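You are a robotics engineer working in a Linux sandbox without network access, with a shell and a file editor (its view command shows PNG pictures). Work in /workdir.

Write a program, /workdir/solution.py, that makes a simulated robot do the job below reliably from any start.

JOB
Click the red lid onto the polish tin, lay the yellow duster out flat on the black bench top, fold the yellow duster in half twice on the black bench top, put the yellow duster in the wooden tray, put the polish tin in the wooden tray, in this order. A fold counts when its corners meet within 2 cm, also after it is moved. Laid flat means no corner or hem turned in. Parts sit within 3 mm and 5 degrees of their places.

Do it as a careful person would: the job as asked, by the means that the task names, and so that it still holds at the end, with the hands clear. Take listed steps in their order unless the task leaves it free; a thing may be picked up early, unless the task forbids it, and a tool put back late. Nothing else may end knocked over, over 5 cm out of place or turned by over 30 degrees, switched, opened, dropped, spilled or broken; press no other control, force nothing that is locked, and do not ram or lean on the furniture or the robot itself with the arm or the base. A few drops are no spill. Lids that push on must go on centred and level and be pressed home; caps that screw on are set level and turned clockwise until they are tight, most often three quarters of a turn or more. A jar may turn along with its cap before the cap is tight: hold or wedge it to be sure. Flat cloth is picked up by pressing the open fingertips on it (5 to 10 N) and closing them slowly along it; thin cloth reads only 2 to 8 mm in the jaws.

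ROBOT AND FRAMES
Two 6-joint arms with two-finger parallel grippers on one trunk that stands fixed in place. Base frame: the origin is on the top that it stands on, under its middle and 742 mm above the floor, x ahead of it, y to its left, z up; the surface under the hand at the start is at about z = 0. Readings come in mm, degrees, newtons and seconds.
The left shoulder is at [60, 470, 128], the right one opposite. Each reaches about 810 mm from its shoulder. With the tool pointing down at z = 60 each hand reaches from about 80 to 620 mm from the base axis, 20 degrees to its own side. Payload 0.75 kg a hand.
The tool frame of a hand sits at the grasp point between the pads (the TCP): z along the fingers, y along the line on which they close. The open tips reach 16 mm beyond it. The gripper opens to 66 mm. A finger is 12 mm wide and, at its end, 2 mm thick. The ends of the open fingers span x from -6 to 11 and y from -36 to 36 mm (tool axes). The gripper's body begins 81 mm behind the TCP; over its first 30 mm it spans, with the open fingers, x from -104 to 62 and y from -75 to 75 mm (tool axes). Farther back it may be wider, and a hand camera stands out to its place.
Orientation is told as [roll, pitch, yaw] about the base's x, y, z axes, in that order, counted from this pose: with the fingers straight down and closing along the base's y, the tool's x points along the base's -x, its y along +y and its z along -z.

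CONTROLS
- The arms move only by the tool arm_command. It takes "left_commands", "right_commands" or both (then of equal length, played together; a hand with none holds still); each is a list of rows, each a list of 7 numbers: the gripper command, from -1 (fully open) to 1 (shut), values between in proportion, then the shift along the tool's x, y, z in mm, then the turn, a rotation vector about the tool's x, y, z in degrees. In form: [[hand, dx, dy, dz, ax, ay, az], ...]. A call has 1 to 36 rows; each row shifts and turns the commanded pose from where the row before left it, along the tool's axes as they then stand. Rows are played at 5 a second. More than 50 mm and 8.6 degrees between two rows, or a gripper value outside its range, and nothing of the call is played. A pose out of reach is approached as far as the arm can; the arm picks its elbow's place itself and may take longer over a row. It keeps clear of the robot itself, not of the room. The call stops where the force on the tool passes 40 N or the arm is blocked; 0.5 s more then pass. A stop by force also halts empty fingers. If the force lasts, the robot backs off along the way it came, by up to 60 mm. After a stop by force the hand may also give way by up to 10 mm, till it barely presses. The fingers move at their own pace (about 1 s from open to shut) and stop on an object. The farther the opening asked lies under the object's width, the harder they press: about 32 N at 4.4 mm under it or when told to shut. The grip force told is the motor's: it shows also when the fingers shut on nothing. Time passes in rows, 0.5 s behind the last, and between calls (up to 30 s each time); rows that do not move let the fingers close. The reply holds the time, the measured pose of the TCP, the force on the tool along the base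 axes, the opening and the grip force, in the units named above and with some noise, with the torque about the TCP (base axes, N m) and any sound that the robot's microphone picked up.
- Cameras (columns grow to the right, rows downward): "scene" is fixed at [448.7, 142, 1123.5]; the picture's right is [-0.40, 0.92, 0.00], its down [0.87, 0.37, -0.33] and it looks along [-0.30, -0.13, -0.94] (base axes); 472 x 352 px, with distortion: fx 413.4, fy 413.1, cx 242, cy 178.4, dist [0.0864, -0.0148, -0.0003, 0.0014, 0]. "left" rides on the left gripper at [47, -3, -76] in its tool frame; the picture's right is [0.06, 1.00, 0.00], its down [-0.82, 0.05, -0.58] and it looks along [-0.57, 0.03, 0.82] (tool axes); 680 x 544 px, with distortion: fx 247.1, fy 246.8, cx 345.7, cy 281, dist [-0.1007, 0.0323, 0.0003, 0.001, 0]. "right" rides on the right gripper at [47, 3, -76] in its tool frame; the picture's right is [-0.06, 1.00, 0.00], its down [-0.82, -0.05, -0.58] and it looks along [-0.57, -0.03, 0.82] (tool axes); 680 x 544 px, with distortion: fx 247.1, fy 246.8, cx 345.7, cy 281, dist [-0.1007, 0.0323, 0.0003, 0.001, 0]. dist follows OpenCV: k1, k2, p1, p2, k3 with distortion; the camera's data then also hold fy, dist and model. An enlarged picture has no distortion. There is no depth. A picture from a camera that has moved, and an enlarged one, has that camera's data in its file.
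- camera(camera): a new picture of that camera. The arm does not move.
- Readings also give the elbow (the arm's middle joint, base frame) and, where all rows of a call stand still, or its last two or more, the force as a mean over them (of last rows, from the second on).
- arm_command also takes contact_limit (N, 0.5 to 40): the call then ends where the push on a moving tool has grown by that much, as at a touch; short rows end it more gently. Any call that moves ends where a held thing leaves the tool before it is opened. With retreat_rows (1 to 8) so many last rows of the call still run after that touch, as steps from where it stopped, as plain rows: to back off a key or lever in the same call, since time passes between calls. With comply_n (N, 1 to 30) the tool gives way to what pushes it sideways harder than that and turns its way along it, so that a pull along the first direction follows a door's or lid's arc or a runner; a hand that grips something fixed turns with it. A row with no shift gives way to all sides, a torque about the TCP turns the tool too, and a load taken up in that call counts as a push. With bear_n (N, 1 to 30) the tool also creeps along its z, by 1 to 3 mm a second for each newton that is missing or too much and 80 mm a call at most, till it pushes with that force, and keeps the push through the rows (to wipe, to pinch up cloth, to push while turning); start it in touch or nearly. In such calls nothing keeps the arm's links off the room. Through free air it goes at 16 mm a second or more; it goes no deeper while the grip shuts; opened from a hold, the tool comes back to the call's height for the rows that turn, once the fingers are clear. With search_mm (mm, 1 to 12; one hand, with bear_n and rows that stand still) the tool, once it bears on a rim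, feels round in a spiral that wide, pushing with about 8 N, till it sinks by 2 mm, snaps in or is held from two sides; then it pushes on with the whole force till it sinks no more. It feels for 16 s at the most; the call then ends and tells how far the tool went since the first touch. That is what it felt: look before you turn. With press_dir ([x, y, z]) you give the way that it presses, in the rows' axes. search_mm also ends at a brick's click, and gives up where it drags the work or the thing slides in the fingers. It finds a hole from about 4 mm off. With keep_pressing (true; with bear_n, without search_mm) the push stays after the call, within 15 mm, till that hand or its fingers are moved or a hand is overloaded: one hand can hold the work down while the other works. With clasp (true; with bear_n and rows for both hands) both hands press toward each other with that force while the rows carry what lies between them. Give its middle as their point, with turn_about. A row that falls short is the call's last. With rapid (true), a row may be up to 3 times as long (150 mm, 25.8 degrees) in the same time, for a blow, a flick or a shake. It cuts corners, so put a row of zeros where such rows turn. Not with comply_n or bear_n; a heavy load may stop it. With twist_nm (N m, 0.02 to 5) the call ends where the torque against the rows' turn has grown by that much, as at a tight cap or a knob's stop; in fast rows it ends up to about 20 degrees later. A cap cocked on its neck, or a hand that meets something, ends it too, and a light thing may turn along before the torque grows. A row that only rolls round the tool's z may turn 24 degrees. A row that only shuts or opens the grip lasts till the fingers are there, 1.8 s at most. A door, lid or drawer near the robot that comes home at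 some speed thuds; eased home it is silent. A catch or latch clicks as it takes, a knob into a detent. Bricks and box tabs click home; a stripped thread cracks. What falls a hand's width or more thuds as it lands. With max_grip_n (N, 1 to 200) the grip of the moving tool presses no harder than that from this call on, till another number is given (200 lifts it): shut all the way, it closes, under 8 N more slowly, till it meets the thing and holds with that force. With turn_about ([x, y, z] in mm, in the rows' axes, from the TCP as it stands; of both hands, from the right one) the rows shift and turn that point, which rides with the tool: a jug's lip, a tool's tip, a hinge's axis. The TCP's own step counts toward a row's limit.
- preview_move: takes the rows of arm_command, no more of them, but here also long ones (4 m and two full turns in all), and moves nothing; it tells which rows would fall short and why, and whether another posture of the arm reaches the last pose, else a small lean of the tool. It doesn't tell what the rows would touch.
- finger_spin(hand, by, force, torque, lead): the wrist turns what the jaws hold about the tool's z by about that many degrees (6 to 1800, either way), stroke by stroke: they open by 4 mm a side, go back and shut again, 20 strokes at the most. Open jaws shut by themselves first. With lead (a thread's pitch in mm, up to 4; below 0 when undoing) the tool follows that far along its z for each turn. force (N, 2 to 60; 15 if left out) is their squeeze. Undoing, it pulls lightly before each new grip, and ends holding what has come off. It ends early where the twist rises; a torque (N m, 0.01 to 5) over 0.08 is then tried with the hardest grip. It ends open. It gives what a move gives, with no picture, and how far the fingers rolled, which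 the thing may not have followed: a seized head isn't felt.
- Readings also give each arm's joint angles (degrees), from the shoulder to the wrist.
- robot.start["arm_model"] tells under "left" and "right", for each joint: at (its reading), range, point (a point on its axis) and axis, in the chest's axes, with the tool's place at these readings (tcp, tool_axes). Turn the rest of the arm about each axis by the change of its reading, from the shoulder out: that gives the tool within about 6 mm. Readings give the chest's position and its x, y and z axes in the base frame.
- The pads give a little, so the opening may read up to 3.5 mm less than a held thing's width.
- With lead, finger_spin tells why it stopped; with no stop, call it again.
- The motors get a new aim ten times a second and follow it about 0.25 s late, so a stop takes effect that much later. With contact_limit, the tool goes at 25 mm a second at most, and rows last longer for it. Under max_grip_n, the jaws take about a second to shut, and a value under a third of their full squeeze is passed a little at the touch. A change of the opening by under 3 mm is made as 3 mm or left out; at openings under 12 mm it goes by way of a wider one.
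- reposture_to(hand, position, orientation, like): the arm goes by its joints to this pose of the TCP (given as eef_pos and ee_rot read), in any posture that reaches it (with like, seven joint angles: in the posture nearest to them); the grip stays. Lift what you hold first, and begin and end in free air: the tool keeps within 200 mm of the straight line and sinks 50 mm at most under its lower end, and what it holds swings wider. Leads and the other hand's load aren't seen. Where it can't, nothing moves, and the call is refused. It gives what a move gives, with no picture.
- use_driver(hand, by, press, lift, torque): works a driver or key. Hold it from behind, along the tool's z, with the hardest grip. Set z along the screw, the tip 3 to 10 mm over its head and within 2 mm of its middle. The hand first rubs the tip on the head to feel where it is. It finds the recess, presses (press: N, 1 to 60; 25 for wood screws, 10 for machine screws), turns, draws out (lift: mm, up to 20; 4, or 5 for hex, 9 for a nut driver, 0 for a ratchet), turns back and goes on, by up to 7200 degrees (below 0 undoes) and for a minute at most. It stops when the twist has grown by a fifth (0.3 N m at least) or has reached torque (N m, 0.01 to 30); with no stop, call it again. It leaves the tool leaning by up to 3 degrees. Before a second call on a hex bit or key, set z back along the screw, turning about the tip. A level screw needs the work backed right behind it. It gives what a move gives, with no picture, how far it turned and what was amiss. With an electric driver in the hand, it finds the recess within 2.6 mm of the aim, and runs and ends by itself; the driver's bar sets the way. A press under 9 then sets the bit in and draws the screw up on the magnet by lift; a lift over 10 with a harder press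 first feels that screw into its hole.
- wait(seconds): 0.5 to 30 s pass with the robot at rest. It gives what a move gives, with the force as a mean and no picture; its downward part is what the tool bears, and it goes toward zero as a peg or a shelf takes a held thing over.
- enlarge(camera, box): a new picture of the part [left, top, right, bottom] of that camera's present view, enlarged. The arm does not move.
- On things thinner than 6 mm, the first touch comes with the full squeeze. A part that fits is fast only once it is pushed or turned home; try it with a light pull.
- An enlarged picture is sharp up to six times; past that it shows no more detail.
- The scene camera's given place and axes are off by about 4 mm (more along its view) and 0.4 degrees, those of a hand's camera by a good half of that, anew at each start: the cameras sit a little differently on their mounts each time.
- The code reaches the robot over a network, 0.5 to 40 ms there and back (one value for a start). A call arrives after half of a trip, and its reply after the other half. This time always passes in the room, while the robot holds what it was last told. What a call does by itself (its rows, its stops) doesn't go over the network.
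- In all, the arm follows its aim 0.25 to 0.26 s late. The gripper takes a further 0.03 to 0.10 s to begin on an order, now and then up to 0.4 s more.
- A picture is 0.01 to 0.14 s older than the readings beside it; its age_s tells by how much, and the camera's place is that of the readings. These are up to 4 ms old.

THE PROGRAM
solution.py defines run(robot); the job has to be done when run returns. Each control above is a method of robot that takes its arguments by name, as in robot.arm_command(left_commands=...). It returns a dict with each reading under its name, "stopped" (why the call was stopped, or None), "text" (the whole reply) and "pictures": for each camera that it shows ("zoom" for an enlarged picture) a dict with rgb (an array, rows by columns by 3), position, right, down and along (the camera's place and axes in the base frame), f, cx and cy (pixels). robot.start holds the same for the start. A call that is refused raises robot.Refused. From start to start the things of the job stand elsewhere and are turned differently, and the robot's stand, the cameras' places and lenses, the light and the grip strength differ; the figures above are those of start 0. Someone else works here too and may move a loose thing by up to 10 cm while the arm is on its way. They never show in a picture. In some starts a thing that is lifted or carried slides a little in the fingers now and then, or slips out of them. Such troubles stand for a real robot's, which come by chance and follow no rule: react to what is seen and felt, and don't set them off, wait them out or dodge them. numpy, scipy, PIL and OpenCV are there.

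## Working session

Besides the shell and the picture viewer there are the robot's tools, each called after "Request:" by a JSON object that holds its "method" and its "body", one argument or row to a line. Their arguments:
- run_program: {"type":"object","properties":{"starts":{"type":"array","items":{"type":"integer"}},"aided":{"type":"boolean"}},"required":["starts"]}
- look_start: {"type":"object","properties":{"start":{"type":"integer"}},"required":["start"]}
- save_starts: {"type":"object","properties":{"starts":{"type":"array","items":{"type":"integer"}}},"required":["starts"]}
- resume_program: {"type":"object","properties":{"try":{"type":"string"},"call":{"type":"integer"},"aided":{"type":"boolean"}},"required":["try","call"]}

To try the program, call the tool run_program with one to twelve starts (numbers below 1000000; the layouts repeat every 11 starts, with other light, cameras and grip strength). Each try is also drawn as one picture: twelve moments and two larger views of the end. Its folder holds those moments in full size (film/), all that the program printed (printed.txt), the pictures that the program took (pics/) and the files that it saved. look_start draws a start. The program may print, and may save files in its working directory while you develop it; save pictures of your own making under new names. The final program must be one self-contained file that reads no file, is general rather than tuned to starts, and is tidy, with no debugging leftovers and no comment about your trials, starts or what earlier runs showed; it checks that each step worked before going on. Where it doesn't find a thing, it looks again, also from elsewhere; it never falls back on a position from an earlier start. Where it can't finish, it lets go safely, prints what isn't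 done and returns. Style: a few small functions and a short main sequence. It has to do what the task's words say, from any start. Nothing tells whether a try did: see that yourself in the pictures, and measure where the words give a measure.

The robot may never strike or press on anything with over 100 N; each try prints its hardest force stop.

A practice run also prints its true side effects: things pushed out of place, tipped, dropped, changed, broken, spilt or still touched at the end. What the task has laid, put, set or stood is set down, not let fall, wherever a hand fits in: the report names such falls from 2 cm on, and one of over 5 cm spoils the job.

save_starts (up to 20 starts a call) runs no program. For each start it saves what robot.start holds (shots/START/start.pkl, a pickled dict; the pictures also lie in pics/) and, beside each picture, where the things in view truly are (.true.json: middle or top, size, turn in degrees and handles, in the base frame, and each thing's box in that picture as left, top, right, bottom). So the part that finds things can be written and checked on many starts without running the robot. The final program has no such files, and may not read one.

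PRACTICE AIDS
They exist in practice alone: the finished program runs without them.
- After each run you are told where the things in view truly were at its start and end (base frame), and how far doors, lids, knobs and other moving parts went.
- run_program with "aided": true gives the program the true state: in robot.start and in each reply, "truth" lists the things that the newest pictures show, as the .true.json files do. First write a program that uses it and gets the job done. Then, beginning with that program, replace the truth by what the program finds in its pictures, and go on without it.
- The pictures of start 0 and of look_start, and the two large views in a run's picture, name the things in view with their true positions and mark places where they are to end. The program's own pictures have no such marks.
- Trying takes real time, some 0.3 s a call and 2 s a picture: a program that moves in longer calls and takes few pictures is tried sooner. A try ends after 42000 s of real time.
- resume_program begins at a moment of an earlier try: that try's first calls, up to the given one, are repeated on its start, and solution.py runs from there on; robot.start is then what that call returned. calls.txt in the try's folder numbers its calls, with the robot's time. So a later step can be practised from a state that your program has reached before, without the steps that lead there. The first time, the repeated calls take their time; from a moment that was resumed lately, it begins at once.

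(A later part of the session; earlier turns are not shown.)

```bash
cd /workdir; cat src/j_fold.py src/k_tray.py src/l_main.py; cat dev/devlib.py dev/full.py dev/e30.py
```

```text
# ---------------------------------------------------------------- folding the duster

def fold(rig, ends, insets, way, crease, drag, pinch, lean=0, stretch=0, tilt=0):
    """Pinch the cloth's middle line near both ends (far hand first), lift it so that the halves hang together, and lay them along a way.

    The crease comes to lie at the given place, once the loose ends have been drawn straight over a length `drag`.
    """
    line = unit(ends[1] - ends[0])
    ahead = np.cross(line, Z) * np.sign(np.cross(line, Z) @ (way + 0.5 * X))
    drape = Drape(sum(ends) / 2, ahead, wrap(bearing(way) - bearing(ahead)), crease - (SIDE / 2 + drag) * way, SIDE / 2, drag)
    spots = {rig.far: ends[0] + insets[0] * line, rig.near: ends[1] - insets[1] * line}
    plan = {hand: first(plan_hand(hand, drape._replace(tilt=share * tilt), spot, bearing(ahead), yaw, pinch.opening, stretch, lean)
                        for share in (1, 0.5, 0) for yaw in yaws_for(hand, spot, bearing(ahead))) for hand, spot in spots.items()}
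    return all(plan.values()) and lift_and_lay(rig, plan, pinch)


def crossings(points, spot, line):
    """Where a line through a spot inside the outline enters and leaves it."""
    ahead, close = (points - spot) @ line, np.abs((points - spot) @ np.cross(line, Z)) < 25
    return [spot + np.median(ahead[close & (ahead * sign > 0)]) * line for sign in (-1, 1)]


def fold_once(rig, points):
    """Fold the flat duster into a strip whose crease faces the tray."""
    s, pairs = side(rig.near), by_hand(rig, squared(points))
    middle, line = sum(pairs.values()).mean(0) / 2, unit(pairs[rig.near].mean(0) - pairs[rig.far].mean(0))
    return fold(rig, crossings(points, middle, line), (9, 9), -s * Y, vec(BACK + SIDE / 2, 13 * s, 0), 50, Pinch(47, 10), tilt=28)


def fold_again(rig, points):
    """Fold the strip into a square whose new crease faces the robot. The middle line stands square on the strip's open edge."""
    s, (a, b) = side(rig.near), by_hand(rig, corners(points))[rig.near]
    line = unit(np.cross(a - b, Z)) * np.sign(np.cross(a - b, Z)[1] * s)
    ends = crossings(points, (a + b) / 2 - SIDE / 4 * line, line)
    return fold(rig, ends, (10, 14), -X, vec(170, 68 * s, 0), 165, Pinch(46, 21, 28, thickness=FOUR_LAYERS[0]), lean=30, stretch=-4, tilt=12)


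def is_strip(points, slack=0):
    return is_folded(points, SIDE, SIDE / 2, slack)


def is_packet(points, slack=0):
    return is_folded(points, SIDE / 2, SIDE / 2, slack)


def fold_twice(rig, points):
    """Make both folds, trying again where a pinch has left the duster as it was. Its outline, or None if a fold went wrong."""
    for step, before, after in ((fold_once, is_flat, is_strip), (fold_again, is_strip, is_packet)):
        for _ in range(4):
            step(rig, points)
            points = survey(rig, 6)
            if not before(points, 12):
                break
        if not after(points):
            return None
    return points


# ---------------------------------------------------------------- the tray

FLOOR, INNER = 6.0, vec(153, 113)  # the height of the tray's floor, and half its inner length and width
Tray = namedtuple("Tray", "middle length across")  # `length` points ahead, `across` away from where the duster is folded
Berth = namedtuple("Berth", "middle way run_up")  # where the duster is laid, along which way, and how much earlier it touches down
SCOOP, BITE = Pinch(52, 9, 14, wad=FOUR_LAYERS[1]), 36.0  # the folded duster is held so far from its last crease
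# The way of the fingertips that hold it, on the bench and then in the tray: how far ahead, how high, the hands' tilt, the share of the run-up.
ASCENT = (SCOOP.opening / 2, 7, 6, 0), (0, 45, 6, 0), (-14, 110, 6, 0), (-20, 170, 10, 0)
DESCENT = (-169, 166, 20, 1), (-169, 142, 20, 1), (-139, 118, 20, 1), (-109, 103, 20, 1), (-73, 76, 16, 0.5), (-36, 41, 10, 0), (-12, 18, 6, 0), (0, 12, 3, 0)
RELEASE = (12, 12, 0, 0), (25, 12, 0, 0), (28, 30, 0, 0), (28, 90, 0, 0)


def locate_tray(rig):
    park(rig)
    middle, angle = search(rig, find_tray, "tray")
    length = heading(angle) * np.sign(heading(angle)[0])
    return Tray(middle, length, np.cross(length, Z) * side(rig.near))


def room_in(tray, points):
    """How far the outermost of the points lies inside the tray's walls."""
    return (INNER - np.abs((points - tray.middle) @ np.column_stack([tray.length, tray.across]))).min()


def side_toward(points, way):
    """The way in which that side of a square outline faces which is turned most nearly to a given way."""
    box = frame(points)
    return max(unit(box - np.roll(box, 1, 0)), key=lambda normal: normal @ way)


def slide(rig, hand, start, goal):
    """Press the open fingers on the folded duster and slide it to a goal. True if it was still there."""
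    rot, steps = aim(outward(hand, goal)), int(norm(goal - start) / 12) + 2
    path = [tipped(start + share * (goal - start) + 4 * Z, rot) for share in np.r_[0, 0, 0, 0, np.linspace(0, 1, steps), 1, 1]]
    if not (reachable(hand, *path[0]) and reachable(hand, *path[-1])):
        raise Trouble("the folded duster is out of reach")
    hover(rig, {hand: raised(path[0], 8)}, WIDEST, 6)
    there = undisturbed(rig)
    if there:
        rig.move({hand: [path[0]]}, pace=8)
        rig.nudge({hand: path}, bear_n=5)
    rig.lift([hand], 60)
    return there


def plan_carrier(hand, hold, middle, crease, berth, lean):
    """The poses in which a hand gathers up its end of the crease, rises, lays the duster in a berth and leaves; None if it cannot."""
    end = berth.middle + turn(wrap(bearing(berth.way) - bearing(crease)) * Z) @ (hold - middle)
    poses = [reaching(hand, place + (ahead - share * berth.run_up) * way + z * Z, yaw, (yaw,), (lean,), None, tilt * np.cross(Z, way))
             for place, way, course in ((hold, crease, ASCENT), (end, berth.way, DESCENT + RELEASE))
             for yaw in [bearing(way) + 90 * side(hand)] for ahead, z, tilt, share in course]
    if not all(poses) or min(norm((backed(pose, TOOL)[0] - SHOULDER[hand])[:2]) for pose in poses) < 105:
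        return None
    return poses[0], poses[1:len(ASCENT) + 1], poses[len(ASCENT) + 1:-4], [(*pose, width) for pose, width in zip(poses[-4:], (30, 56, 56, 56))]


def plan_carry(rig, points, crease, berths, deeper):
    """The poses in which both hands take the folded duster by its last crease to one of the berths, leaning as evenly as they can."""
    holds, middle = {}, frame(points).mean(0)
    for hand, inset in ((rig.far, 16 + deeper / 4), (rig.near, 23 + deeper / 2)):
        out = np.cross(crease, Z) * side(hand)
        edge = crossings(points, crossings(points, middle, crease)[1] - 32 * crease, out)[1]
        holds[hand] = crossings(points, edge - 35 * out, crease)[1] + (35 - inset) * out - (BITE + deeper) * crease
    plans = ({hand: plan_carrier(hand, holds[hand], middle, crease, berth, lean if hand == rig.near else 62 + deeper / 2 - lean) for hand in HANDS}
             for lean in range(32, 52, 3) for berth in berths)
    return first(plan for plan in plans if all(plan.values()))


def berths_in(rig, tray):
    """Berths that leave one end of the tray free. Where the tray stands far back, the loose ends are drawn in over its front rim."""
    places = ((50, 36), (60, 30)) if tray.middle[0] < 110 else ((20, 0), (-20, 0))
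    return [Berth(at(tray.middle + along * tray.length - aside * tray.across, FLOOR), turn(angle * side(rig.near) * Z) @ -tray.length, run_up)
            for along, run_up in places for aside, angle in ((0, 0), (10, 0), (5, 6), (20, 0), (13, 6), (0, -6), (6, 12))]


def carry_duster(rig, plan, middle):
    """Hold the layers down with one fingertip of each hand and gather the crease against it. It is carried only if no open layer is missed."""
    poses = {hand: plan[hand][0] for hand in HANDS}
    hover(rig, poses, SCOOP.opening, 1.5)
    if undisturbed(rig):
        if pinch_up(rig, poses, SCOOP, middle) and FOUR_LAYERS[0] < rig.width(rig.near) < FOUR_LAYERS[1]:
            return lay_down(rig, plan)
        rig.move({hand: [(at(rig.pose(hand)[0], point[2] + 5), rot), (point + 5 * Z, rot, SCOOP.opening)] for hand, (point, rot) in poses.items()}, pace=8)
    let_go(rig, HANDS, SCOOP.opening)


def put_in_tray(rig, points):
    """Lay the folded duster into the tray with both hands. True if it lies there, still folded."""
    crease = -X
    for attempt in range(7):
        tray, middle, crease = locate_tray(rig), frame(points).mean(0), side_toward(points, crease)
        if room_in(tray, points) > -3:
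            return True
        if room_in(tray, middle) > 30:
            slide(rig, rig.far, at(middle, FLOOR), at(tray.middle + 35 * tray.length, FLOOR))
        elif plan := plan_carry(rig, points, crease, berths_in(rig, tray), 4 * (attempt % 3)):
            carry_duster(rig, plan, middle)
        else:
            slide(rig, rig.near, middle, vec(250, 70 * side(rig.near), 0))
        points = survey(rig, 10)
        if not is_packet(points, 3):
            break
    return False


def pack_tin(rig):
    """Stand the tin in the free end of the tray; the near hand first passes it to where the far one can reach it."""
    for _ in range(8):
        tray, tin, points = locate_tray(rig), find_tin(rig), survey(rig, 10)
        if room_in(tray, tin) > 22:
            return
        if norm((tin - SHOULDER[rig.far])[:2]) < 565:
            places = [tray.middle + along * tray.length + across * tray.across for along in (-108, 108) for across in (-45, 0, 45)]
            move_tin(rig, rig.far, tin, at(min(places, key=lambda place: depth(points, place)), FLOOR), 44)
        else:
            move_tin(rig, rig.near, tin, vec(260, 25 * side(rig.near), 0), 12)
    raise Trouble("the tin is not in the tray")


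# ---------------------------------------------------------------- the job

def pack_duster(rig):
    """Lay the duster out, fold it twice and put it in the tray, beginning anew wherever the folds are spoilt."""
    clear_bench(rig)
    while True:
        packet = fold_twice(rig, lay_out(rig))
        if packet is not None and put_in_tray(rig, packet):
            return


def give_up(rig):
    """Bring whatever is held down to the bench, and let go of it."""
    for hand in HANDS:
        point, rot = rig.pose(hand)
        if rig.opening[hand] == 0 and holds_cloth(rig, hand):
            rig.move({hand: [(at(point, TIP + 3), rot)]}, pace=8, contact_limit=8)
            rig.grip([hand], WIDEST)


STEPS = (("the lid is not on the tin", close_tin),
         ("the duster is not folded and in the tray", pack_duster),
         ("the tin is not in the tray", pack_tin))


def run(robot):
    rig, left = Rig(robot), list(STEPS)
    try:
        get_ready(rig)
        while left:
            left[0][1](rig)
            left.pop(0)
    except (Trouble, robot.Refused) as trouble:
        print(f"Stopped, as {trouble}:", "; ".join(name for name, _ in left))
        give_up(rig)
    park(rig)


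import pickle, time, os, json, glob
np.set_printoptions(precision=1, suppress=True, linewidth=200)
T0 = time.time(); N = [0]
def log(*a):
    with open('log.txt', 'a') as f: print(*a, file=f)
def start_no(): return int(os.getcwd().split('start')[-1].split('_')[0])
def run_no(): return int(os.getcwd().split('/')[-1][:3]) if 'runs' in os.getcwd() else 0
def now(rig): return f"t={rig.reading['time_s']:.0f}"
def truth(rig, name):
    return ([x for x in rig.reading.get('truth', []) if x['name'] == name and ('centre' in x or 'bench' in name)] + [None])[0]
def true_corners(rig):
    d = truth(rig, 'yellow duster'); return None if d is None else np.array(d['own_corners'])
def dust(rig, tag=''):
    d = truth(rig, 'yellow duster')
    if d is None: return log('   duster', tag)
    C = np.array(d['own_corners']); D = norm(C[:, None] - C); pairs = min(max(D[0, 1], D[2, 3]), max(D[0, 3], D[1, 2]))
    log('   duster', tag, np.int32(C).tolist(), 'open', d['lies_open'], 'top', d['top_z'], f'pairs {pairs:.0f} all {D.max():.0f} xy {norm(C[:, None, :2] - C[:, :2]).max():.0f}')
def show(rig, tag, hands=HANDS):
    for h in hands:
        p, R = rig.pose(h)
        log(f"   {tag} {now(rig)} {h} tip={fingertips((p, R))} z={np.round(R[:,2],2).tolist()} F={rig.reading[h+'_ft_force']} w={rig.width(h)} q={rig.joints(h)} {rig.reading['stopped'] or ''}")
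def keep(name, pic):
    pickle.dump(pic, open(f'k_{name}.pkl', 'wb')); cv2.imwrite(f'k_{name}.png', pic['rgb'][..., ::-1]); return pic
def hooked(name, owner=None):
    def wrapper(f):
        if owner: old = getattr(owner, name); setattr(owner, name, lambda *a, **k: f(old, *a, **k))
        else: old = globals()[name]; globals()[name] = lambda *a, **k: f(old, *a, **k)
    return wrapper
def told(name):
    @hooked(name)
    def _(old, rig, *a, **k):
        log(f'> {name} {now(rig)}', *[x if not isinstance(x, np.ndarray) or x.size < 4 else '.' for x in a if not isinstance(x, (dict, list, Tray))]); out = old(rig, *a, **k)
        if isinstance(out, (bool, np.bool_)): log(f'< {name} {out}')
        return out
@hooked('look_at', Rig)
def _(old, rig, *a): rig.last = old(rig, *a); return rig.last
@hooked('send', Rig)
def _(old, rig, rows, **k):
    ok = old(rig, rows, **k)
    if not ok: log('   STOP', now(rig), rig.reading['stopped'], {h: (fingertips(rig.pose(h)), rig.reading[h + '_ft_force']) for h in rows})
    return ok
@hooked('survey')
def _(old, rig, *a):
    points = old(rig, *a); N[0] += 1; keep(f'{N[0]:02d}lie', rig.last); q = corners(points)
    if 'truth' in rig.reading: rig.look('scene')
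    dust(rig, f"LIE {N[0]} {now(rig)} cover={cover(points):.3f} sides={sides(q)} frame={sides(frame(points))[:2]}")
    pickle.dump((points, truth(rig, 'yellow duster'), rig.calibration.values), open(f't_{N[0]:02d}lie.pkl', 'wb')); return points
@hooked('pinch_up')
def _(old, rig, poses, pinch, *a):
    out = old(rig, poses, pinch, *a)
    log(f'   pinch {now(rig)} {tuple(pinch)} {out}', *[f"{h} at {fingertips(p)[:2]} closing {bearing(p[1][:, 1]):.0f} lean {np.degrees(np.arccos(-p[1][2, 2])):.0f} w={rig.width(h)}" for h, p in poses.items()]); return out
@hooked('calibrate')
def _(old, rig):
    old(rig); pickle.dump((None, rig.calibration.values), open('cal.pkl', 'wb'))
def begin(robot):
    rig = Rig(robot); rig.near, rig.far = HANDS if start_no() % 11 == 7 else HANDS[::-1]; calibrate(rig); return rig
CAP = 1e9
for name in 'put_lid_on press_lid move_tin fetch draw_out fold_once fold_again slide put_in_tray tug bring_over'.split(): told(name)
@hooked('survey')
def _(old, rig, *a):
    if not a and rig.reading['time_s'] > CAP: raise Trouble('time is up')
    return old(rig, *a)
@hooked('plan_sheet')
def _(old, rig, points, edge, drape, *a):
    out = old(rig, points, edge, drape, *a)
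    if out: log(f"> sheet {'-x' if drape.drag == 70 else '+x' if drape.drag < 50 else '*x'} twist {drape.twist:.0f} length {edge.length:.0f} worth {edge.worth:.2f}")
    return out
@hooked('undisturbed')
def _(old, rig):
    out = old(rig)
    if not out: log('   DISTURBED', now(rig))
    return out
@hooked('locate_tray')
def _(old, rig):
    t = old(rig); log('   tray', t.middle, round(bearing(t.length)), (truth(rig, 'wooden tray') or {}).get('centre')); return t
@hooked('find_tin')
def _(old, rig):
    t = old(rig); log('   tin', now(rig), t, (truth(rig, 'polish tin lid') or {}).get('centre')); return t
@hooked('follow')
def _(old, rig, paths, pace, rest=0):
    old(rig, paths, pace, rest)
    if rest and norm(np.subtract(*[p[-1][0] for p in paths.values()])) < 400: keep(f'{N[0]:02d}hang', rig.look(rig.near)); dust(rig, f'hang w={[rig.width(h) for h in HANDS]}')
@hooked('press_and_shut')
def _(old, rig, draws, pinch):
    old(rig, draws, pinch)
    if pinch.thickness: log('   shut', now(rig), pinch.opening, {h: rig.width(h) for h in draws})
@hooked('nudge', Rig)
def _(old, rig, paths, **k):
    old(rig, paths, **k)
    if k == {'bear_n': 5}: log('   slid, off by', *[rig.pose(h)[0] - p[-1][0] for h, p in paths.items()])
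CAP = 440
LAX = [0]
@hooked('shut_higher')
def _(old, rig, hands):
    a = {h: rig.width(h) for h in HANDS}; z = [fingertips(rig.pose(h))[2] for h in hands]; old(rig, hands)
    log('   higher', now(rig), hands, a, '->', {h: rig.width(h) for h in HANDS}, 'z', np.array(z), np.array([fingertips(rig.pose(h))[2] for h in hands]))
@hooked('press_and_shut')
def _(old, rig, draws, pinch):
    old(rig, draws, pinch)
    if pinch.wad < 99: log('   scoop', now(rig), {h: rig.width(h) for h in draws})
@hooked('lay_down')
def _(old, rig, plan):
    if len(plan[rig.near][2]) != 7: return old(rig, plan)
    follow(rig, {hand: poses[1] for hand, poses in plan.items()}, 35, rest=3)
    follow(rig, {hand: poses[2] for hand, poses in plan.items()}, 24)
    keep(f'{N[0]:02d}down', rig.look_at(at(rig.pose(rig.near)[0] + rig.pose(rig.far)[0], 0) / 2, 190)); dust(rig, 'down'); show(rig, 'down')
    rig.move({hand: poses[3] for hand, poses in plan.items()}, pace=16)
@hooked('survey')
def _(old, rig, *a):
    LAX[0] = rig.reading['time_s']
    if LAX[0] > 640: raise Trouble('time is up')
    return old(rig, *a)
@hooked('is_flat')
def _(old, points, slack=0):
    strict = old(points, slack)
    if cover(points) > 0.95: log('   flat?', strict, [(round(c.short), bool(c.sharp)) for c in whole_square(points)])
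    return strict or old(points, 12 * (LAX[0] > 340))
def fold_twice(rig, points):
    for step, before, after in ((fold_once, is_flat, is_strip), (fold_again, is_strip, is_packet)):
        for _ in range(4):
            step(rig, points)
            points = survey(rig, 6)
            if not before(points, 12):
                break
        log('   accepted', after(points))
        if not after(points, 25): return None
    return points
@hooked('is_packet')
def _(old, points, slack=0):
    if slack == 3: log('   packet?', old(points, 3)); return old(points, 30)
    return old(points, slack)
```

```bash
cd /workdir; ls runs | tail -15; for d in runs/053*; do echo "== $d"; awk '/fold_again/{p=1} p' $d/log.txt | grep -v "tin t=" | cut -c1-230 | head -40; done | head -220
```

```text
050_start100
051_start100
052_start100
053_start100
053_start103
053_start105
053_start107
053_start108
053_start110
053_start117
053_start200
053_start203
053_start208
053_start210
053_start212
== runs/053_start100
== runs/053_start103
> fold_again t=279 .
   shut t=301 46 {'left': 3.6, 'right': 3.6}
   pinch t=302 (46, 21, 28, 2.85, inf) True left at [232.7 -45.7] closing 3 lean 30 w=3.4 right at [ 238.6 -156.8] closing -177 lean 30 w=3.4
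   duster hang w=[2.0, 3.4] [[519, -157, 33], [513, -142, 14], [516, -151, 18], [542, -149, 32]] open 0.09 top 182.0 pairs 24 all 35 xy 30
< fold_again True
   duster LIE 11 t=316 cover=0.247 sides=[147.9 156.1 148.4 153.9] frame=[164.9 159.2] [[323, -156, 5], [342, -130, 1], [339, -147, 1], [331, -147, 14]] open 0.25 top 24.0 pairs 17 all 32 xy 32
   accepted True
> put_in_tray t=316 .
   tray [214. 182.   0.] -4 [213.0, 179.0, 14.0]
   scoop t=331 {'left': 5.3, 'right': 6.2}
   higher t=334 ['right'] {'left': 5.3, 'right': 6.2} -> {'left': 5.0, 'right': 4.8} z [8.2] [9.9]
   pinch t=335 (52, 9, 14, 0, 5.6) True left at [198.1 -22.2] closing -2 lean 31 w=4.8 right at [ 195.  -117.1] closing 178 lean 32 w=3.9
   duster hang w=[4.5, 3.9] [[373, 86, 52], [368, 102, 50], [371, 113, 53], [401, 103, 74]] open 0.08 top 199.0 pairs 38 all 41 xy 33
   duster down [[317, 91, 16], [320, 109, 8], [322, 112, 9], [298, 105, 16]] open 0.23 top 41.0 pairs 24 all 26 xy 25
   down t=342 left tip=[203.6 229.1  25. ] z=[0.02, -0.5, -0.86] F=[2.1, -0.7, 2.6] w=4.5 q=[-42.4 -13.2 151.1 -50.5  28.   92.7] 
   down t=342 right tip=[197.5 133.8  20.9] z=[0.1, 0.52, -0.85] F=[0.7, 1.2, 2.9] w=3.9 q=[ 77.   37.9  76.3   1.3  33.7 -10.7] 
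   duster LIE 12 t=348 cover=0.257 sides=[145.8 155.2 159.2 151.3] frame=[168.3 162. ] [[317, 90, 15], [321, 110, 8], [323, 113, 9], [299, 105, 16]] open 0.27 top 37.0 pairs 23 all 26 xy 25
   packet? True
   tray [214. 182.   0.] -4 [213.0, 179.0, 14.0]
< put_in_tray True
   tray [214. 182.   0.] -4 [213.0, 179.0, 14.0]
   duster LIE 13 t=348 cover=0.257 sides=[146.  155.2 159.2 151.1] frame=[168.3 162. ] [[317, 90, 15], [321, 110, 8], [323, 113, 9], [299, 105, 16]] open 0.27 top 37.0 pairs 23 all 26 xy 25
   tray [214. 182.   0.] -4 [213.0, 179.0, 14.0]
   duster LIE 14 t=371 cover=0.257 sides=[145.9 155.2 158.7 151.6] frame=[168.3 161.9] [[317, 90, 15], [321, 110, 8], [323, 113, 9], [299, 105, 16]] open 0.27 top 37.0 pairs 23 all 26 xy 25
   tray [214. 182.   0.] -4 [213.0, 179.0, 14.0]
   duster LIE 15 t=393 cover=0.257 sides=[145.6 155.1 159.1 151.4] frame=[168.4 162. ] [[317, 90, 15], [321, 110, 8], [323, 113, 9], [299, 105, 16]] open 0.27 top 37.0 pairs 23 all 26 xy 25
== runs/053_start105
> fold_again t=337 .
   shut t=358 46 {'left': 2.6, 'right': 5.0}
   pinch t=359 (46, 21, 28, 2.85, inf) True left at [233.3 -40. ] closing 3 lean 30 w=2.3 right at [ 238.6 -155.2] closing -177 lean 30 w=5.0
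   duster hang w=[2.3, 5.0] [[489, -155, 31], [528, -150, 29], [528, -146, 23], [501, -144, 25]] open 0.07 top 182.0 pairs 17 all 41 xy 40
< fold_again True
   duster LIE 12 t=373 cover=0.253 sides=[148.  145.4 144.9 164.2] frame=[158.1 166.5] [[338, -145, 1], [341, -135, 10], [345, -131, 6], [344, -133, 4]] open 0.27 top 19.0 pairs 14 all 16 xy 16
   accepted True
> put_in_tray t=373 .
   tray [ 74. 226.   0.] 0 [73.0, 220.0, 14.0]
   scoop t=389 {'left': 5.6, 'right': 8.9}
   higher t=392 ['right'] {'left': 5.6, 'right': 8.9} -> {'left': 5.6, 'right': 8.9} z [9.6] [10.2]
   higher t=395 ['right'] {'left': 5.6, 'right': 8.9} -> {'left': 5.6, 'right': 9.2} z [10.2] [13.6]
   pinch t=396 (52, 9, 14, 0, 5.6) True left at [196.4 -13. ] closing 2 lean 22 w=5.0 right at [ 200.5 -111.3] closing -178 lean 41 w=9.2
   duster LIE 13 t=404 cover=0.253 sides=[136.1 146.7 152.6 166. ] frame=[161.4 168.7] [[353, -137, 1], [345, -125, 10], [358, -121, 11], [359, -126, 3]] open 0.27 top 21.0 pairs 14 all 20 xy 17
   packet? True
   tray [ 74. 226.   0.] 0 [73.0, 220.0, 14.0]
   scoop t=420 {'left': 3.6, 'right': 4.0}
   pinch t=421 (52, 9, 14, 0, 5.6) True left at [213.6  -7.2] closing 1 lean 27 w=3.6 right at [ 211.4 -101.5] closing -179 lean 38 w=3.6
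   duster hang w=[3.3, 3.6] [[266, 128, 36], [300, 119, 75], [306, 128, 59], [270, 119, 53]] open 0.08 top 204.0 pairs 20 all 53 xy 40
   duster down [[213, 134, 7], [193, 145, 14], [209, 153, 16], [207, 131, 8]] open 0.21 top 49.0 pairs 18 all 24 xy 23
   down t=429 left tip=[114.4 274.3  25.3] z=[-0.03, -0.44, -0.9] F=[1.8, -0.1, 4.2] w=3.0 q=[-57.8 -32.6 163.5 -31.6  30.7  68.3] 
   down t=429 right tip=[ 93.1 182.6  26. ] z=[0.19, 0.59, -0.78] F=[-0.7, -0.5, 2.2] w=3.6 q=[ 89.5  41.7  71.1 -18.   32.3  27.6] 
   duster LIE 14 t=435 cover=0.252 sides=[141.8 154.6 165.6 130.5] frame=[171.2 160.1] [[214, 135, 7], [193, 144, 14], [209, 153, 17], [208, 132, 8]] open 0.25 top 30.0 pairs 19 all 24 xy 23
   packet? True
   tray [ 74. 226.   0.] 0 [73.0, 220.0, 14.0]
< put_in_tray True
   tray [ 74. 226.   0.] 0 [73.0, 220.0, 14.0]
   duster LIE 15 t=435 cover=0.251 sides=[142.  155.1 165.4 130.5] frame=[171.7 160.1] [[214, 135, 7], [193, 144, 14], [209, 153, 17], [208, 132, 8]] open 0.25 top 30.0 pairs 19 all 24 xy 23
   tray [ 74. 226.   0.] 0 [73.0, 220.0, 14.0]
   duster LIE 16 t=459 cover=0.252 sides=[141.9 154.6 165.3 130.4] frame=[171.  159.9] [[214, 135, 7], [193, 144, 14], [209, 153, 17], [208, 132, 8]] open 0.25 top 30.0 pairs 19 all 24 xy 23
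   tray [ 74. 226.   0.] 0 [73.0, 220.0, 14.0]
   duster LIE 17 t=484 cover=0.252 sides=[141.9 154.5 165.5 130.4] frame=[171.3 159.8] [[214, 135, 7], [193, 144, 14], [209, 153, 17], [208, 132, 8]] open 0.25 top 30.0 pairs 19 all 24 xy 23
== runs/053_start107
== runs/053_start108
== runs/053_start110
== runs/053_start117
> fold_again t=288 .
   shut t=310 46 {'left': 3.7, 'right': 3.2}
   pinch t=311 (46, 21, 28, 2.85, inf) True left at [238.2 154.7] closing -1 lean 30 w=3.7 right at [236.2  38.2] closing 179 lean 30 w=2.2
   duster hang w=[3.7, 2.2] [[512, 149, 20], [512, 140, 25], [526, 147, 26], [520, 141, 22]] open 0.08 top 179.0 pairs 10 all 16 xy 16
< fold_again True
   duster LIE 11 t=325 cover=0.243 sides=[153.3 136.  153.7 160. ] frame=[158.1 160.7] [[341, 142, 1], [324, 143, 1], [340, 145, 5], [339, 141, 3]] open 0.26 top 20.0 pairs 17 all 17 xy 17
   accepted True
> put_in_tray t=325 .
   tray [ 238. -250.    0.] -8 [235.0, -248.0, 14.0]
   scoop t=342 {'left': 7.0}
   scoop t=348 {'right': 0.0}
   higher t=357 ['left'] {'left': 6.6, 'right': 0.0} -> {'left': 6.0, 'right': 0.0} z [10.9] [11.2]
   higher t=360 ['left'] {'left': 6.0, 'right': 0.0} -> {'left': 4.2, 'right': 0.0} z [11.2] [13.3]
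   pinch t=361 (52, 9, 14, 0, 5.6) False left at [199.8 107.7] closing 0 lean 47 w=4.2 right at [199.3  13.7] closing -180 lean 16 w=0.0
   duster LIE 12 t=369 cover=0.228 sides=[127.2 149.4 157.  152.8] frame=[159.  156.4] [[354, 128, 1], [338, 133, 1], [352, 131, 7], [352, 127, 4]] open 0.24 top 31.0 pairs 15 all 17 xy 17
   packet? True
   tray [ 238. -250.    0.] -8 [235.0, -248.0, 14.0]
   scoop t=385 {'left': 6.0}
   scoop t=391 {'right': 7.5}
   higher t=398 ['right'] {'left': 4.1, 'right': 7.5} -> {'left': 3.9, 'right': 3.6} z [5.1] [5.5]
   pinch t=399 (52, 9, 14, 0, 5.6) True left at [214.9 118.6] closing -12 lean 47 w=3.7 right at [199.4  37. ] closing 168 lean 18 w=3.6
   duster hang w=[3.6, 3.6] [[347, -170, 45], [346, -180, 40], [375, -158, 62], [366, -175, 49]] open 0.07 top 209.0 pairs 23 all 43 xy 36
   duster down [[306, -161, 9], [305, -169, 7], [296, -156, 14], [305, -169, 10]] open 0.2 top 51.0 pairs 16 all 17 xy 16
   down t=407 left tip=[ 192.  -205.2   25.3] z=[0.1, -0.73, -0.68] F=[0.6, -2.1, 3.4] w=3.6 q=[-78.4  46.3  67.9  -7.3  19.9  16.2] 
   down t=407 right tip=[ 194.  -289.3   21.6] z=[0.04, 0.29, -0.96] F=[1.2, -0.3, 2.7] w=3.6 q=[ 41.9 -21.4 153.3  19.8  36.5 -64.2] 
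   duster LIE 13 t=414 cover=0.233 sides=[152.1 134.5 148.8 157. ] frame=[153.5 166.4] [[302, -160, 8], [301, -167, 7], [290, -154, 14], [300, -167, 10]] open 0.24 top 35.0 pairs 17 all 18 xy 17
   packet? True
   tray [ 238. -250.    0.] -8 [235.0, -248.0, 14.0]
< put_in_tray True
   tray [ 238. -250.    0.] -8 [235.0, -248.0, 14.0]
   duster LIE 14 t=414 cover=0.233 sides=[152.2 134.5 148.8 156.9] frame=[153.7 166.5] [[302, -160, 8], [301, -167, 7], [290, -154, 14], [300, -167, 10]] open 0.24 top 35.0 pairs 17 all 18 xy 17
   tray [ 238. -250.    0.] -8 [235.0, -248.0, 14.0]
   duster LIE 15 t=437 cover=0.233 sides=[151.8 134.6 148.7 158. ] frame=[153.8 166.4] [[302, -160, 8], [301, -167, 7], [290, -154, 14], [300, -167, 10]] open 0.24 top 35.0 pairs 17 all 18 xy 17
   tray [ 238. -250.    0.] -8 [235.0, -248.0, 14.0]
   duster LIE 16 t=461 cover=0.233 sides=[152.1 134.6 148.9 156.9] frame=[153.6 166.2] [[302, -160, 8], [301, -167, 7], [290, -154, 14], [300, -167, 10]] open 0.24 top 35.0 pairs 17 all 18 xy 17
== runs/053_start200
> fold_again t=321 .
   shut t=344 46 {'left': 3.2, 'right': 3.0}
   pinch t=345 (46, 21, 28, 2.85, inf) True left at [230.6 -43.3] closing 3 lean 30 w=3.2 right at [ 237.  -156.6] closing -177 lean 30 w=3.0
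   duster hang w=[3.2, 3.0] [[505, -150, 19], [523, -140, 22], [527, -133, 20], [506, -143, 16]] open 0.07 top 174.0 pairs 8 all 28 xy 28
< fold_again True
   duster LIE 11 t=359 cover=0.256 sides=[148.5 149.1 164.9 144. ] frame=[173.1 157.1] [[323, -158, 1], [331, -143, 8], [329, -138, 7], [330, -152, 1]] open 0.27 top 19.0 pairs 9 all 22 xy 21
   accepted False
> put_in_tray t=359 .
   tray [206. 214.   0.] -4 [203.0, 213.0, 14.0]
   scoop t=375 {'left': 5.2, 'right': 10.8}
   higher t=378 ['right'] {'left': 5.2, 'right': 10.8} -> {'left': 5.2, 'right': 10.2} z [7.9] [9.1]
   higher t=381 ['right'] {'left': 5.2, 'right': 10.2} -> {'left': 5.0, 'right': 9.5} z [9.1] [11.4]
   pinch t=382 (52, 9, 14, 0, 5.6) True left at [197.5 -11.4] closing -4 lean 31 w=4.8 right at [ 190.4 -110.8] closing 176 lean 32 w=9.2
   duster LIE 12 t=390 cover=0.251 sides=[152.8 150.8 165.5 134.3] frame=[168.5 157.5] [[338, -147, 1], [335, -137, 9], [334, -132, 8], [344, -142, 1]] open 0.27 top 23.0 pairs 8 all 17 xy 16
   packet? True
   tray [206. 214.   0.] -4 [203.0, 213.0, 14.0]
   scoop t=405 {'left': 4.2, 'right': 6.0}
   higher t=413 ['right'] {'left': 4.2, 'right': 6.0} -> {'left': 4.2, 'right': 4.8} z [7.9] [9.]
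   pinch t=414 (52, 9, 14, 0, 5.6) True left at [208.8 -11.3] closing -3 lean 32 w=4.0 right at [ 202.5 -107. ] closing 177 lean 32 w=4.8
   duster hang w=[4.0, 4.8] [[341, 99, 52], [363, 124, 69], [362, 115, 71], [343, 106, 50]] open 0.08 top 201.0 pairs 9 all 37 xy 33
   duster down [[300, 106, 7], [295, 131, 14], [291, 127, 13], [305, 111, 7]] open 0.23 top 46.0 pairs 7 all 26 xy 25
   down t=421 left tip=[204.4 260.9  25.3] z=[-0.03, -0.53, -0.85] F=[1.3, -1.6, 1.2] w=4.0 q=[-32.9 -14.9 154.  -51.3  35.2 109.6] 
   down t=421 right tip=[186.8 164.1  19.7] z=[0.15, 0.51, -0.85] F=[-0.4, -0.2, 1.4] w=4.8 q=[80.9 44.8 64.4 -8.8 39.4  2.1] 
   duster LIE 13 t=428 cover=0.262 sides=[154.4 148.6 156.7 155.2] frame=[175.9 160.1] [[300, 106, 7], [286, 123, 13], [291, 127, 14], [304, 111, 7]] open 0.27 top 31.0 pairs 6 all 24 xy 23
   packet? False
   tray [206. 214.   0.] -4 [203.0, 213.0, 14.0]
< put_in_tray True
   tray [206. 214.   0.] -4 [203.0, 213.0, 14.0]
   duster LIE 14 t=428 cover=0.262 sides=[153.8 149.4 156.6 154.8] frame=[175.9 160.5] [[300, 106, 7], [286, 123, 13], [291, 127, 14], [304, 111, 7]] open 0.27 top 31.0 pairs 6 all 24 xy 23
   tray [206. 214.   0.] -4 [203.0, 213.0, 14.0]
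   duster LIE 15 t=450 cover=0.262 sides=[154.5 149.9 156.9 153.5] frame=[176.1 160.2] [[300, 106, 7], [286, 123, 13], [291, 127, 14], [304, 111, 7]] open 0.27 top 31.0 pairs 6 all 24 xy 23
   tray [206. 214.   0.] -4 [203.0, 213.0, 14.0]
   duster LIE 16 t=470 cover=0.262 sides=[154.  149.7 156.6 154.7] frame=[176.  160.7] [[300, 106, 7], [286, 123, 13], [291, 127, 14], [304, 111, 7]] open 0.27 top 31.0 pairs 6 all 24 xy 23
== runs/053_start203
> fold_again t=424 .
   shut t=443 46 {'left': 2.5, 'right': 2.5}
   shut t=460 51 {'right': 2.7}
   STOP t=472 stopped in row 6 (right hand): the held thing left the tool; the commanded pose is now the measured one {'right': (array([ 258.4, -161.3,    5.6]), [-0.4, -0.4, 1.6])}
   shut t=472 56 {'right': 0.0}
   pinch t=474 (46, 21, 28, 2.85, inf) False left at [238.2 -40.6] closing 1 lean 30 w=2.5 right at [ 241.1 -155.9] closing -179 lean 30 w=0.0
< fold_again False
   duster LIE 16 t=479 cover=0.436 sides=[281.1 154.3 254.1 149.6] frame=[283.8 164. ] [[116, -184, 1], [122, -173, 12], [372, -167, 1], [376, -155, 1]] open 0.44 top 33.0 pairs 17 all 262 xy 262
   accepted False
== runs/053_start208
> fold_again t=247 .
   shut t=268 46 {'left': 3.8, 'right': 3.5}
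   pinch t=269 (46, 21, 28, 2.85, inf) True left at [231.5 -41.6] closing 3 lean 30 w=3.8 right at [ 237.  -157.1] closing -177 lean 30 w=3.5
   duster hang w=[3.8, 3.5] [[502, -148, 5], [511, -161, 35], [533, -160, 32], [502, -154, 22]] open 0.08 top 178.0 pairs 22 all 43 xy 33
< fold_again True
   duster LIE 9 t=283 cover=0.257 sides=[156.4 147.4 170.  139.6] frame=[170.5 162.4] [[350, -130, 1], [324, -145, 2], [328, -145, 4], [333, -140, 1]] open 0.27 top 19.0 pairs 20 all 30 xy 30
   accepted False
> put_in_tray t=283 .
   tray [198. 254.   0.] 8 [189.0, 247.0, 14.0]
   scoop t=300 {'left': 4.1}
   scoop t=306 {'right': 7.0}
   higher t=313 ['right'] {'left': 4.1, 'right': 7.0} -> {'left': 4.1, 'right': 4.9} z [10.3] [11.9]
   pinch t=314 (52, 9, 14, 0, 5.6) True left at [192.8 -13. ] closing 2 lean 19 w=4.1 right at [ 195.3 -111.6] closing -178 lean 44 w=4.1
   duster hang w=[4.1, 4.1] [[308, 183, 26], [334, 185, 52], [340, 167, 81], [298, 183, 30]] open 0.09 top 195.0 pairs 35 all 68 xy 45
   duster down [[282, 177, 7], [266, 181, 10], [243, 157, 8], [270, 185, 7]] open 0.23 top 42.0 pairs 33 all 44 xy 44
   down t=322 left tip=[138.6 295.5  22.7] z=[0.07, -0.3, -0.95] F=[1.2, 0.2, 2.9] w=4.1 q=[-57.7 -30.8 160.3 -13.1  35.9  35.6] 
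   down t=322 right tip=[142.1 196.   26.8] z=[0.03, 0.7, -0.71] F=[0.7, 2.2, 3.6] w=4.1 q=[ 81.2  42.1  73.   13.4  22.5 -17.9] 
   duster LIE 10 t=329 cover=0.260 sides=[148.6 149.5 165.1 154.7] frame=[167.4 172.4] [[274, 173, 7], [258, 178, 10], [236, 152, 8], [261, 179, 7]] open 0.28 top 28.0 pairs 34 all 43 xy 43
   packet? False
   tray [198. 254.   0.] 8 [189.0, 247.0, 14.0]
< put_in_tray True
   tray [198. 254.   0.] 8 [189.0, 247.0, 14.0]
   duster LIE 11 t=329 cover=0.260 sides=[148.6 149.4 165.4 155. ] frame=[167.5 172.4] [[274, 173, 7], [258, 178, 10], [236, 152, 8], [261, 179, 7]] open 0.28 top 28.0 pairs 34 all 43 xy 43
   tray [198. 254.   0.] 8 [189.0, 247.0, 14.0]
   duster LIE 12 t=354 cover=0.260 sides=[150.  147.9 164.6 155.3] frame=[167.4 172.5] [[274, 173, 7], [258, 178, 10], [236, 152, 8], [261, 179, 7]] open 0.28 top 28.0 pairs 34 all 43 xy 43
   tray [198. 254.   0.] 8 [189.0, 247.0, 14.0]
   duster LIE 13 t=377 cover=0.261 sides=[148.6 149.6 165.  155.2] frame=[167.8 172.5] [[274, 173, 7], [258, 178, 10], [236, 152, 8], [261, 179, 7]] open 0.28 top 28.0 pairs 34 all 43 xy 43
== runs/053_start210
> fold_again t=330 .
   shut t=347 46 {'left': 3.0, 'right': 3.2}
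   pinch t=348 (46, 21, 28, 2.85, inf) True left at [231.7 -43.7] closing 3 lean 30 w=2.8 right at [ 236.9 -158.2] closing -177 lean 30 w=3.0
   duster hang w=[2.8, 3.0] [[515, -146, 33], [506, -111, 1], [524, -143, 35], [547, -133, 28]] open 0.1 top 178.0 pairs 48 all 54 xy 47
< fold_again True
   duster LIE 12 t=362 cover=0.253 sides=[149.9 145.6 163.2 133.8] frame=[175. 169.] [[320, -143, 1], [354, -103, 1], [321, -148, 2], [334, -139, 4]] open 0.27 top 22.0 pairs 52 all 56 xy 56
   accepted False
> put_in_tray t=362 .
   tray [146. 230.   0.] 6 [145.0, 232.0, 14.0]
   scoop t=378 {'left': 4.5, 'right': 6.5}
   higher t=385 ['right'] {'left': 4.5, 'right': 6.5} -> {'left': 4.5, 'right': 6.5} z [8.5] [9.4]
   higher t=388 ['right'] {'left': 4.5, 'right': 6.5} -> {'left': 4.5, 'right': 3.5} z [9.4] [13.7]
   pinch t=389 (52, 9, 14, 0, 5.6) True left at [194.1 -14.1] closing -1 lean 28 w=4.2 right at [ 191.6 -111. ] closing 179 lean 35 w=3.5
   duster hang w=[4.2, 3.5] [[305, 162, 44], [296, 193, 33], [304, 150, 58], [315, 161, 54]] open 0.08 top 199.0 pairs 34 all 50 xy 44
   duster down [[249, 160, 7], [217, 212, 8], [242, 147, 7], [249, 157, 10]] open 0.22 top 47.0 pairs 61 all 70 xy 70
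   down t=396 left tip=[124.4 269.5  25.3] z=[0.06, -0.45, -0.89] F=[1.5, -0.9, 3.0] w=4.0 q=[-67.2 -32.9 164.2 -14.7  21.8  45. ] 
   down t=396 right tip=[123.2 172.8  26.9] z=[0.06, 0.57, -0.82] F=[0.2, 1.3, 3.0] w=3.5 q=[82.9 41.2 69.9  4.6 34.3 -9.9] 
   duster LIE 13 t=403 cover=0.250 sides=[141.2 150.1 142.7 169.6] frame=[158.8 174.4] [[249, 160, 7], [217, 211, 8], [242, 147, 7], [249, 157, 10]] open 0.26 top 34.0 pairs 60 all 69 xy 69
   packet? False
   tray [146. 230.   0.] 6 [145.0, 232.0, 14.0]
< put_in_tray True
   tray [146. 230.   0.] 6 [145.0, 232.0, 14.0]
   duster LIE 14 t=403 cover=0.250 sides=[142.6 149.2 142.9 169.9] frame=[158.7 174.1] [[249, 160, 7], [217, 211, 8], [242, 147, 7], [249, 157, 10]] open 0.26 top 34.0 pairs 60 all 69 xy 69
   tray [146. 230.   0.] 6 [145.0, 232.0, 14.0]
   duster LIE 15 t=425 cover=0.250 sides=[141.7 149.1 144.  169.3] frame=[158.7 174.1] [[249, 160, 7], [217, 211, 8], [242, 147, 7], [249, 157, 10]] open 0.26 top 34.0 pairs 60 all 69 xy 69
   tray [146. 230.   0.] 6 [145.0, 232.0, 14.0]
   duster LIE 16 t=449 cover=0.250 sides=[141.8 149.1 142.9 170.3] frame=[158.7 174.4] [[249, 160, 7], [217, 211, 8], [242, 147, 7], [249, 157, 10]] open 0.26 top 34.0 pairs 60 all 69 xy 69
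== runs/053_start212
> fold_again t=251 .
   shut t=268 46 {'left': 3.5, 'right': 4.8}
   pinch t=269 (46, 21, 28, 2.85, inf) True left at [233.1 -53.9] closing 2 lean 30 w=3.5 right at [ 237.8 -167.6] closing -178 lean 30 w=4.8
   duster hang w=[3.5, 4.8] [[505, -151, 25], [534, -144, 22], [529, -142, 23], [515, -143, 20]] open 0.07 top 179.0 pairs 14 all 30 xy 30
< fold_again True
   duster LIE 10 t=283 cover=0.255 sides=[155.1 155.  155.  154.9] frame=[158.6 163.1] [[328, -140, 1], [336, -133, 8], [331, -130, 4], [333, -133, 3]] open 0.26 top 16.0 pairs 9 all 13 xy 11
   accepted True
> put_in_tray t=283 .
   tray [ 74. 218.   0.] 4 [78.0, 219.0, 14.0]
   scoop t=300 {'left': 4.2, 'right': 7.4}
   higher t=308 ['right'] {'left': 4.2, 'right': 7.4} -> {'left': 4.2, 'right': 6.7} z [8.4] [9.8]
   higher t=311 ['right'] {'left': 4.2, 'right': 6.7} -> {'left': 4.2, 'right': 4.2} z [9.8] [12.9]
   pinch t=312 (52, 9, 14, 0, 5.6) True left at [184.4  -9.6] closing 2 lean 22 w=4.2 right at [ 186.8 -111.1] closing -178 lean 41 w=4.2
   duster hang w=[3.8, 4.2] [[291, 118, 48], [315, 118, 69], [308, 122, 55], [302, 119, 52]] open 0.08 top 203.0 pairs 16 all 32 xy 24
   duster down [[195, 135, 7], [187, 143, 15], [198, 143, 11], [196, 136, 11]] open 0.21 top 52.0 pairs 12 all 14 xy 11
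   down t=320 left tip=[ 94.6 280.8  21.8] z=[0.01, -0.36, -0.93] F=[0.9, 0.7, 1.7] w=3.8 q=[-79.7 -36.1 163.4  -3.7  29.1  25.7] 
   down t=320 right tip=[ 81.2 181.3  28.6] z=[0.14, 0.65, -0.75] F=[1.1, -2.4, 1.7] w=4.2 q=[ 92.4  42.5  70.7 -25.3  28.6  21.3] 
   duster LIE 11 t=327 cover=0.250 sides=[153.2 148.8 161.2 146. ] frame=[163.5 160.4] [[196, 135, 7], [189, 142, 15], [200, 143, 11], [198, 136, 11]] open 0.25 top 26.0 pairs 12 all 13 xy 11
   packet? True
```

```bash
cd /workdir; cat dev/o36.py; cat dev/fake.py | head -150
```

```text
import sys,re,glob,numpy as np,ast
np.set_printoptions(precision=0,suppress=True,linewidth=200)
def f(v): return '('+' '.join(f'{x:4.0f}' for x in v)+')'
def modes(P):  # tf bf bn tn ; u ahead, v toward the open side
    half=(P[2]+P[3]-P[0]-P[1])/2; inner=(P[1]+P[2]-P[0]-P[3])/2; rest=(P[0]+P[2]-P[1]-P[3])/2
    return np.r_[half[:2],inner[:2],rest[:2]]
A2,AC,A1=[],[],[]
for run in sys.argv[1:]:
  for d in sorted(glob.glob(f'runs/{run}_start*'),key=lambda d:int(d.split('start')[1])):
    L=open(d+'/log.txt').read().split('\n'); st=int(d.split('start')[1]); s=1 if st%11==7 else -1
    mode=flat=strip=last=H=None; w=''
    for l in L:
        if m:=re.search(r'^> (fold_once|fold_again|hoist|tow|steer|square_up|sheet|draw_out|fetch|bring_over|put_in_tray|move_tin)',l): mode=m[1]
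        if 'pinch t=' in l: w=re.findall(r'w=([\d.]+)',l)[::-s]
        if m:=re.search(r'duster (LIE \d+|hang).*?(\[\[.*\]\])',l):
            C=np.array(ast.literal_eval(m[2]),float); C[:,1]*=s; lie='LIE' in m[1]
            if mode in (None,'sheet','draw_out','fetch','bring_over'):
                if lie: flat=C
                continue
            if flat is None: continue
            if mode=='fold_once':
                if lie: strip=C; far=np.argsort(flat[:,1])[:2]; near=np.argsort(flat[:,1])[2:]; A=[far[flat[far,0].argmin()],far[flat[far,0].argmax()],near[flat[near,0].argmax()],near[flat[near,0].argmin()]]
                if lie:
                    P=C[A]; rear=[0,1] if P[0,0]<P[2,0] else [3,2]; front=[3,2] if rear==[0,1] else [0,1]; order=[A[i] for i in rear+front[::-1]]
                    S=C[order]; F1=np.r_[(S[0]-S[1])[:2],(S[3]-S[2])[:2]]; A1.append(F1)
                continue
            if strip is None: continue
            P=C[order]
            if not lie: H=P; continue
            D=np.linalg.norm(P[:,None]-P,axis=2).max()
            if mode=='fold_again' and D<80:
                M=modes(P); Mh=modes(np.c_[-H[:,2],H[:,1]]); last=M
                print(run,st,'F1 top-bot rear',f(F1[:2]),'front',f(F1[2:]),'| F2 w',w,'hang z',f(H[:,2]),'half',f(Mh[:2]),'| lie half',f(M[:2]),'inner',f(M[2:4]),'rest',f(M[4:]),'spread',round(D))
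                if D<36: A2.append(M)
            elif mode=='put_in_tray' and D<80 and last is not None and int(run)>=50:
                M=modes(P); print('            carry w',w,'half',f(M[:2]),'inner',f(M[2:4]),'rest',f(M[4:]),'spread',round(D),'change',f(M-last)); last=M
print('F1',np.median(A1,0),np.std(A1,0)); print('F2 median',np.median(A2,0),'sd',np.std(A2,0),len(A2))
"""dry run: an ideal arm without physics, to catch coding errors and poses out of reach"""
import pickle, sys, os, runpy, numpy as np, json, glob
os.makedirs('/tmp/dry_start%s'%sys.argv[1],exist_ok=True); os.chdir('/tmp/dry_start%s'%sys.argv[1]); open('log.txt','w')
S=runpy.run_path('/workdir/solution.py'); G=S['run'].__globals__; globals().update({k:v for k,v in G.items() if not k.startswith('__')})
class Fake:
    class Refused(Exception): pass
    def __init__(s,n):
        s.start=pickle.load(open(f'/workdir/shots/{n}/start.pkl','rb')); s.T=json.load(open(f'/workdir/shots/{n}/pics/000_scene.true.json'))['things']
        s.r=dict(s.start); s.r.update(text='heard: snap',stopped=None); s.P={h:(vec(*s.r[h+'_eef_pos']),Rotation.from_euler('xyz',s.r[h+'_ee_rot'],degrees=True).as_matrix()@FINGERS_DOWN) for h in HANDS}; s.q={h:inverse(h,*s.P[h]) for h in HANDS}; s.n=0; s.thick=55
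    def arm_command(s,rapid=False,**k):
        s.n+=1; json.dumps(k)
        for h in HANDS:
            rows=k.get(h+'_commands')
            if not rows: continue
            assert len(rows)<=36; p,R=s.P[h]; assert not (rapid and 'bear_n' in k)
            for r in rows:
                assert norm(vec(*r[1:4]))<=(150 if rapid else 50) and norm(vec(*r[4:]))<=(25.8 if rapid else 8.6),r
                p=p+R@r[1:4]; R=R@turn(r[4:]); q=inverse(h,p,R,s.q[h][3])
                if np.any(q<vec(-174,-104,16,-174,-104,-174)) or np.any(q>vec(172,70,170,172,125,172)) or np.abs(q-s.q[h]).max()>35: print('call',s.n,'t',round(s.r['time_s'],1),h,'LIMIT',p,q,s.q[h])
                if not has_room(p,R): print('t',round(s.r['time_s'],1),h,'TRUNK',p)
                s.q[h]=q
            s.P[h]=p,R; n=len(rows); m=-1 if h=='left' else 1
            s.r.update({h+'_eef_pos':p.tolist(),h+'_ee_rot':Rotation.from_matrix(R@FINGERS_DOWN).as_euler('xyz',degrees=True).tolist(),h+'_joint angles':[m*q[0],q[1],0,q[2],m*q[3],q[4],m*q[5]],h+'_gripper_width':max(s.thick,33*(1-rows[-1][0]))})
        s.r['time_s']+=n*0.2+0.5; return dict(s.r)
    def camera(s,camera): return dict(s.r)
    def wait(s,seconds): s.r['time_s']+=seconds; return dict(s.r)
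    def enlarge(s,camera,box): return {'pictures':{'zoom':s.start['pictures'][camera]}}
f=Fake(int(sys.argv[1])); where={t['name']:vec(*t.get('centre',t.get('top',[0,0,0]))) for t in f.T}; s=1 if int(sys.argv[1])%11==7 else -1
G['calibrate']=lambda rig:None; Rig.PLAY=np.zeros(6)
G['undisturbed']=lambda *a:True
G['find_round']=lambda pic,thing,*a,**k:(at(where.get('polish tin lid' if thing.name=='red lid' else 'polish tin',vec(300,300*s,0)),thing.top),thing.radius)
G['lid_in_hand']=lambda rig,hand,pic,held:held
old_down=G['set_down']
def set_down(rig,hand,spot,h): old_down(rig,hand,spot,h); where['polish tin']=spot
G['set_down']=set_down
old_pack=G['pack_tin']
def rect(c,w,h,a=0):
    Q=[c+turn(a*Z)@vec(i*w/2,j*h/2,0) for i,j in((1,1),(-1,1),(-1,-1),(1,-1))]
    return evened(np.concatenate([np.linspace(Q[k-1],Q[k],120,endpoint=False) for k in range(4)]))
heap=rect(at(where['yellow duster'],0),110,200); tray=G['locate_tray'](type('R',(Rig,),{'near':'left' if s>0 else 'right'})(Fake(int(sys.argv[1]))))
seq=[heap,heap,rect(vec(240,170*s,0),90,280,10),rect(vec(240,170*s,0),230,290,20),rect(vec(235,170*s,0),310,310,3),rect(vec(233,92*s,0),312,155,2),rect(vec(252,70*s,0),157,157,-2)]
seq+=[rect(tray.middle+35*tray.length,157,157,bearing(tray.length))]+[rect(tray.middle+78*tray.length-37*tray.across,150,150,bearing(tray.length))]*7
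def survey(rig,z=3):
    park(rig,rest=2); f.thick=3 if len(seq)>7 else 55; log('survey',now(rig),len(seq)); return seq.pop(0)
G['survey']=survey
S['run'](f); print('time',round(f.r['time_s']),'calls',f.n,'left',len(seq))
```

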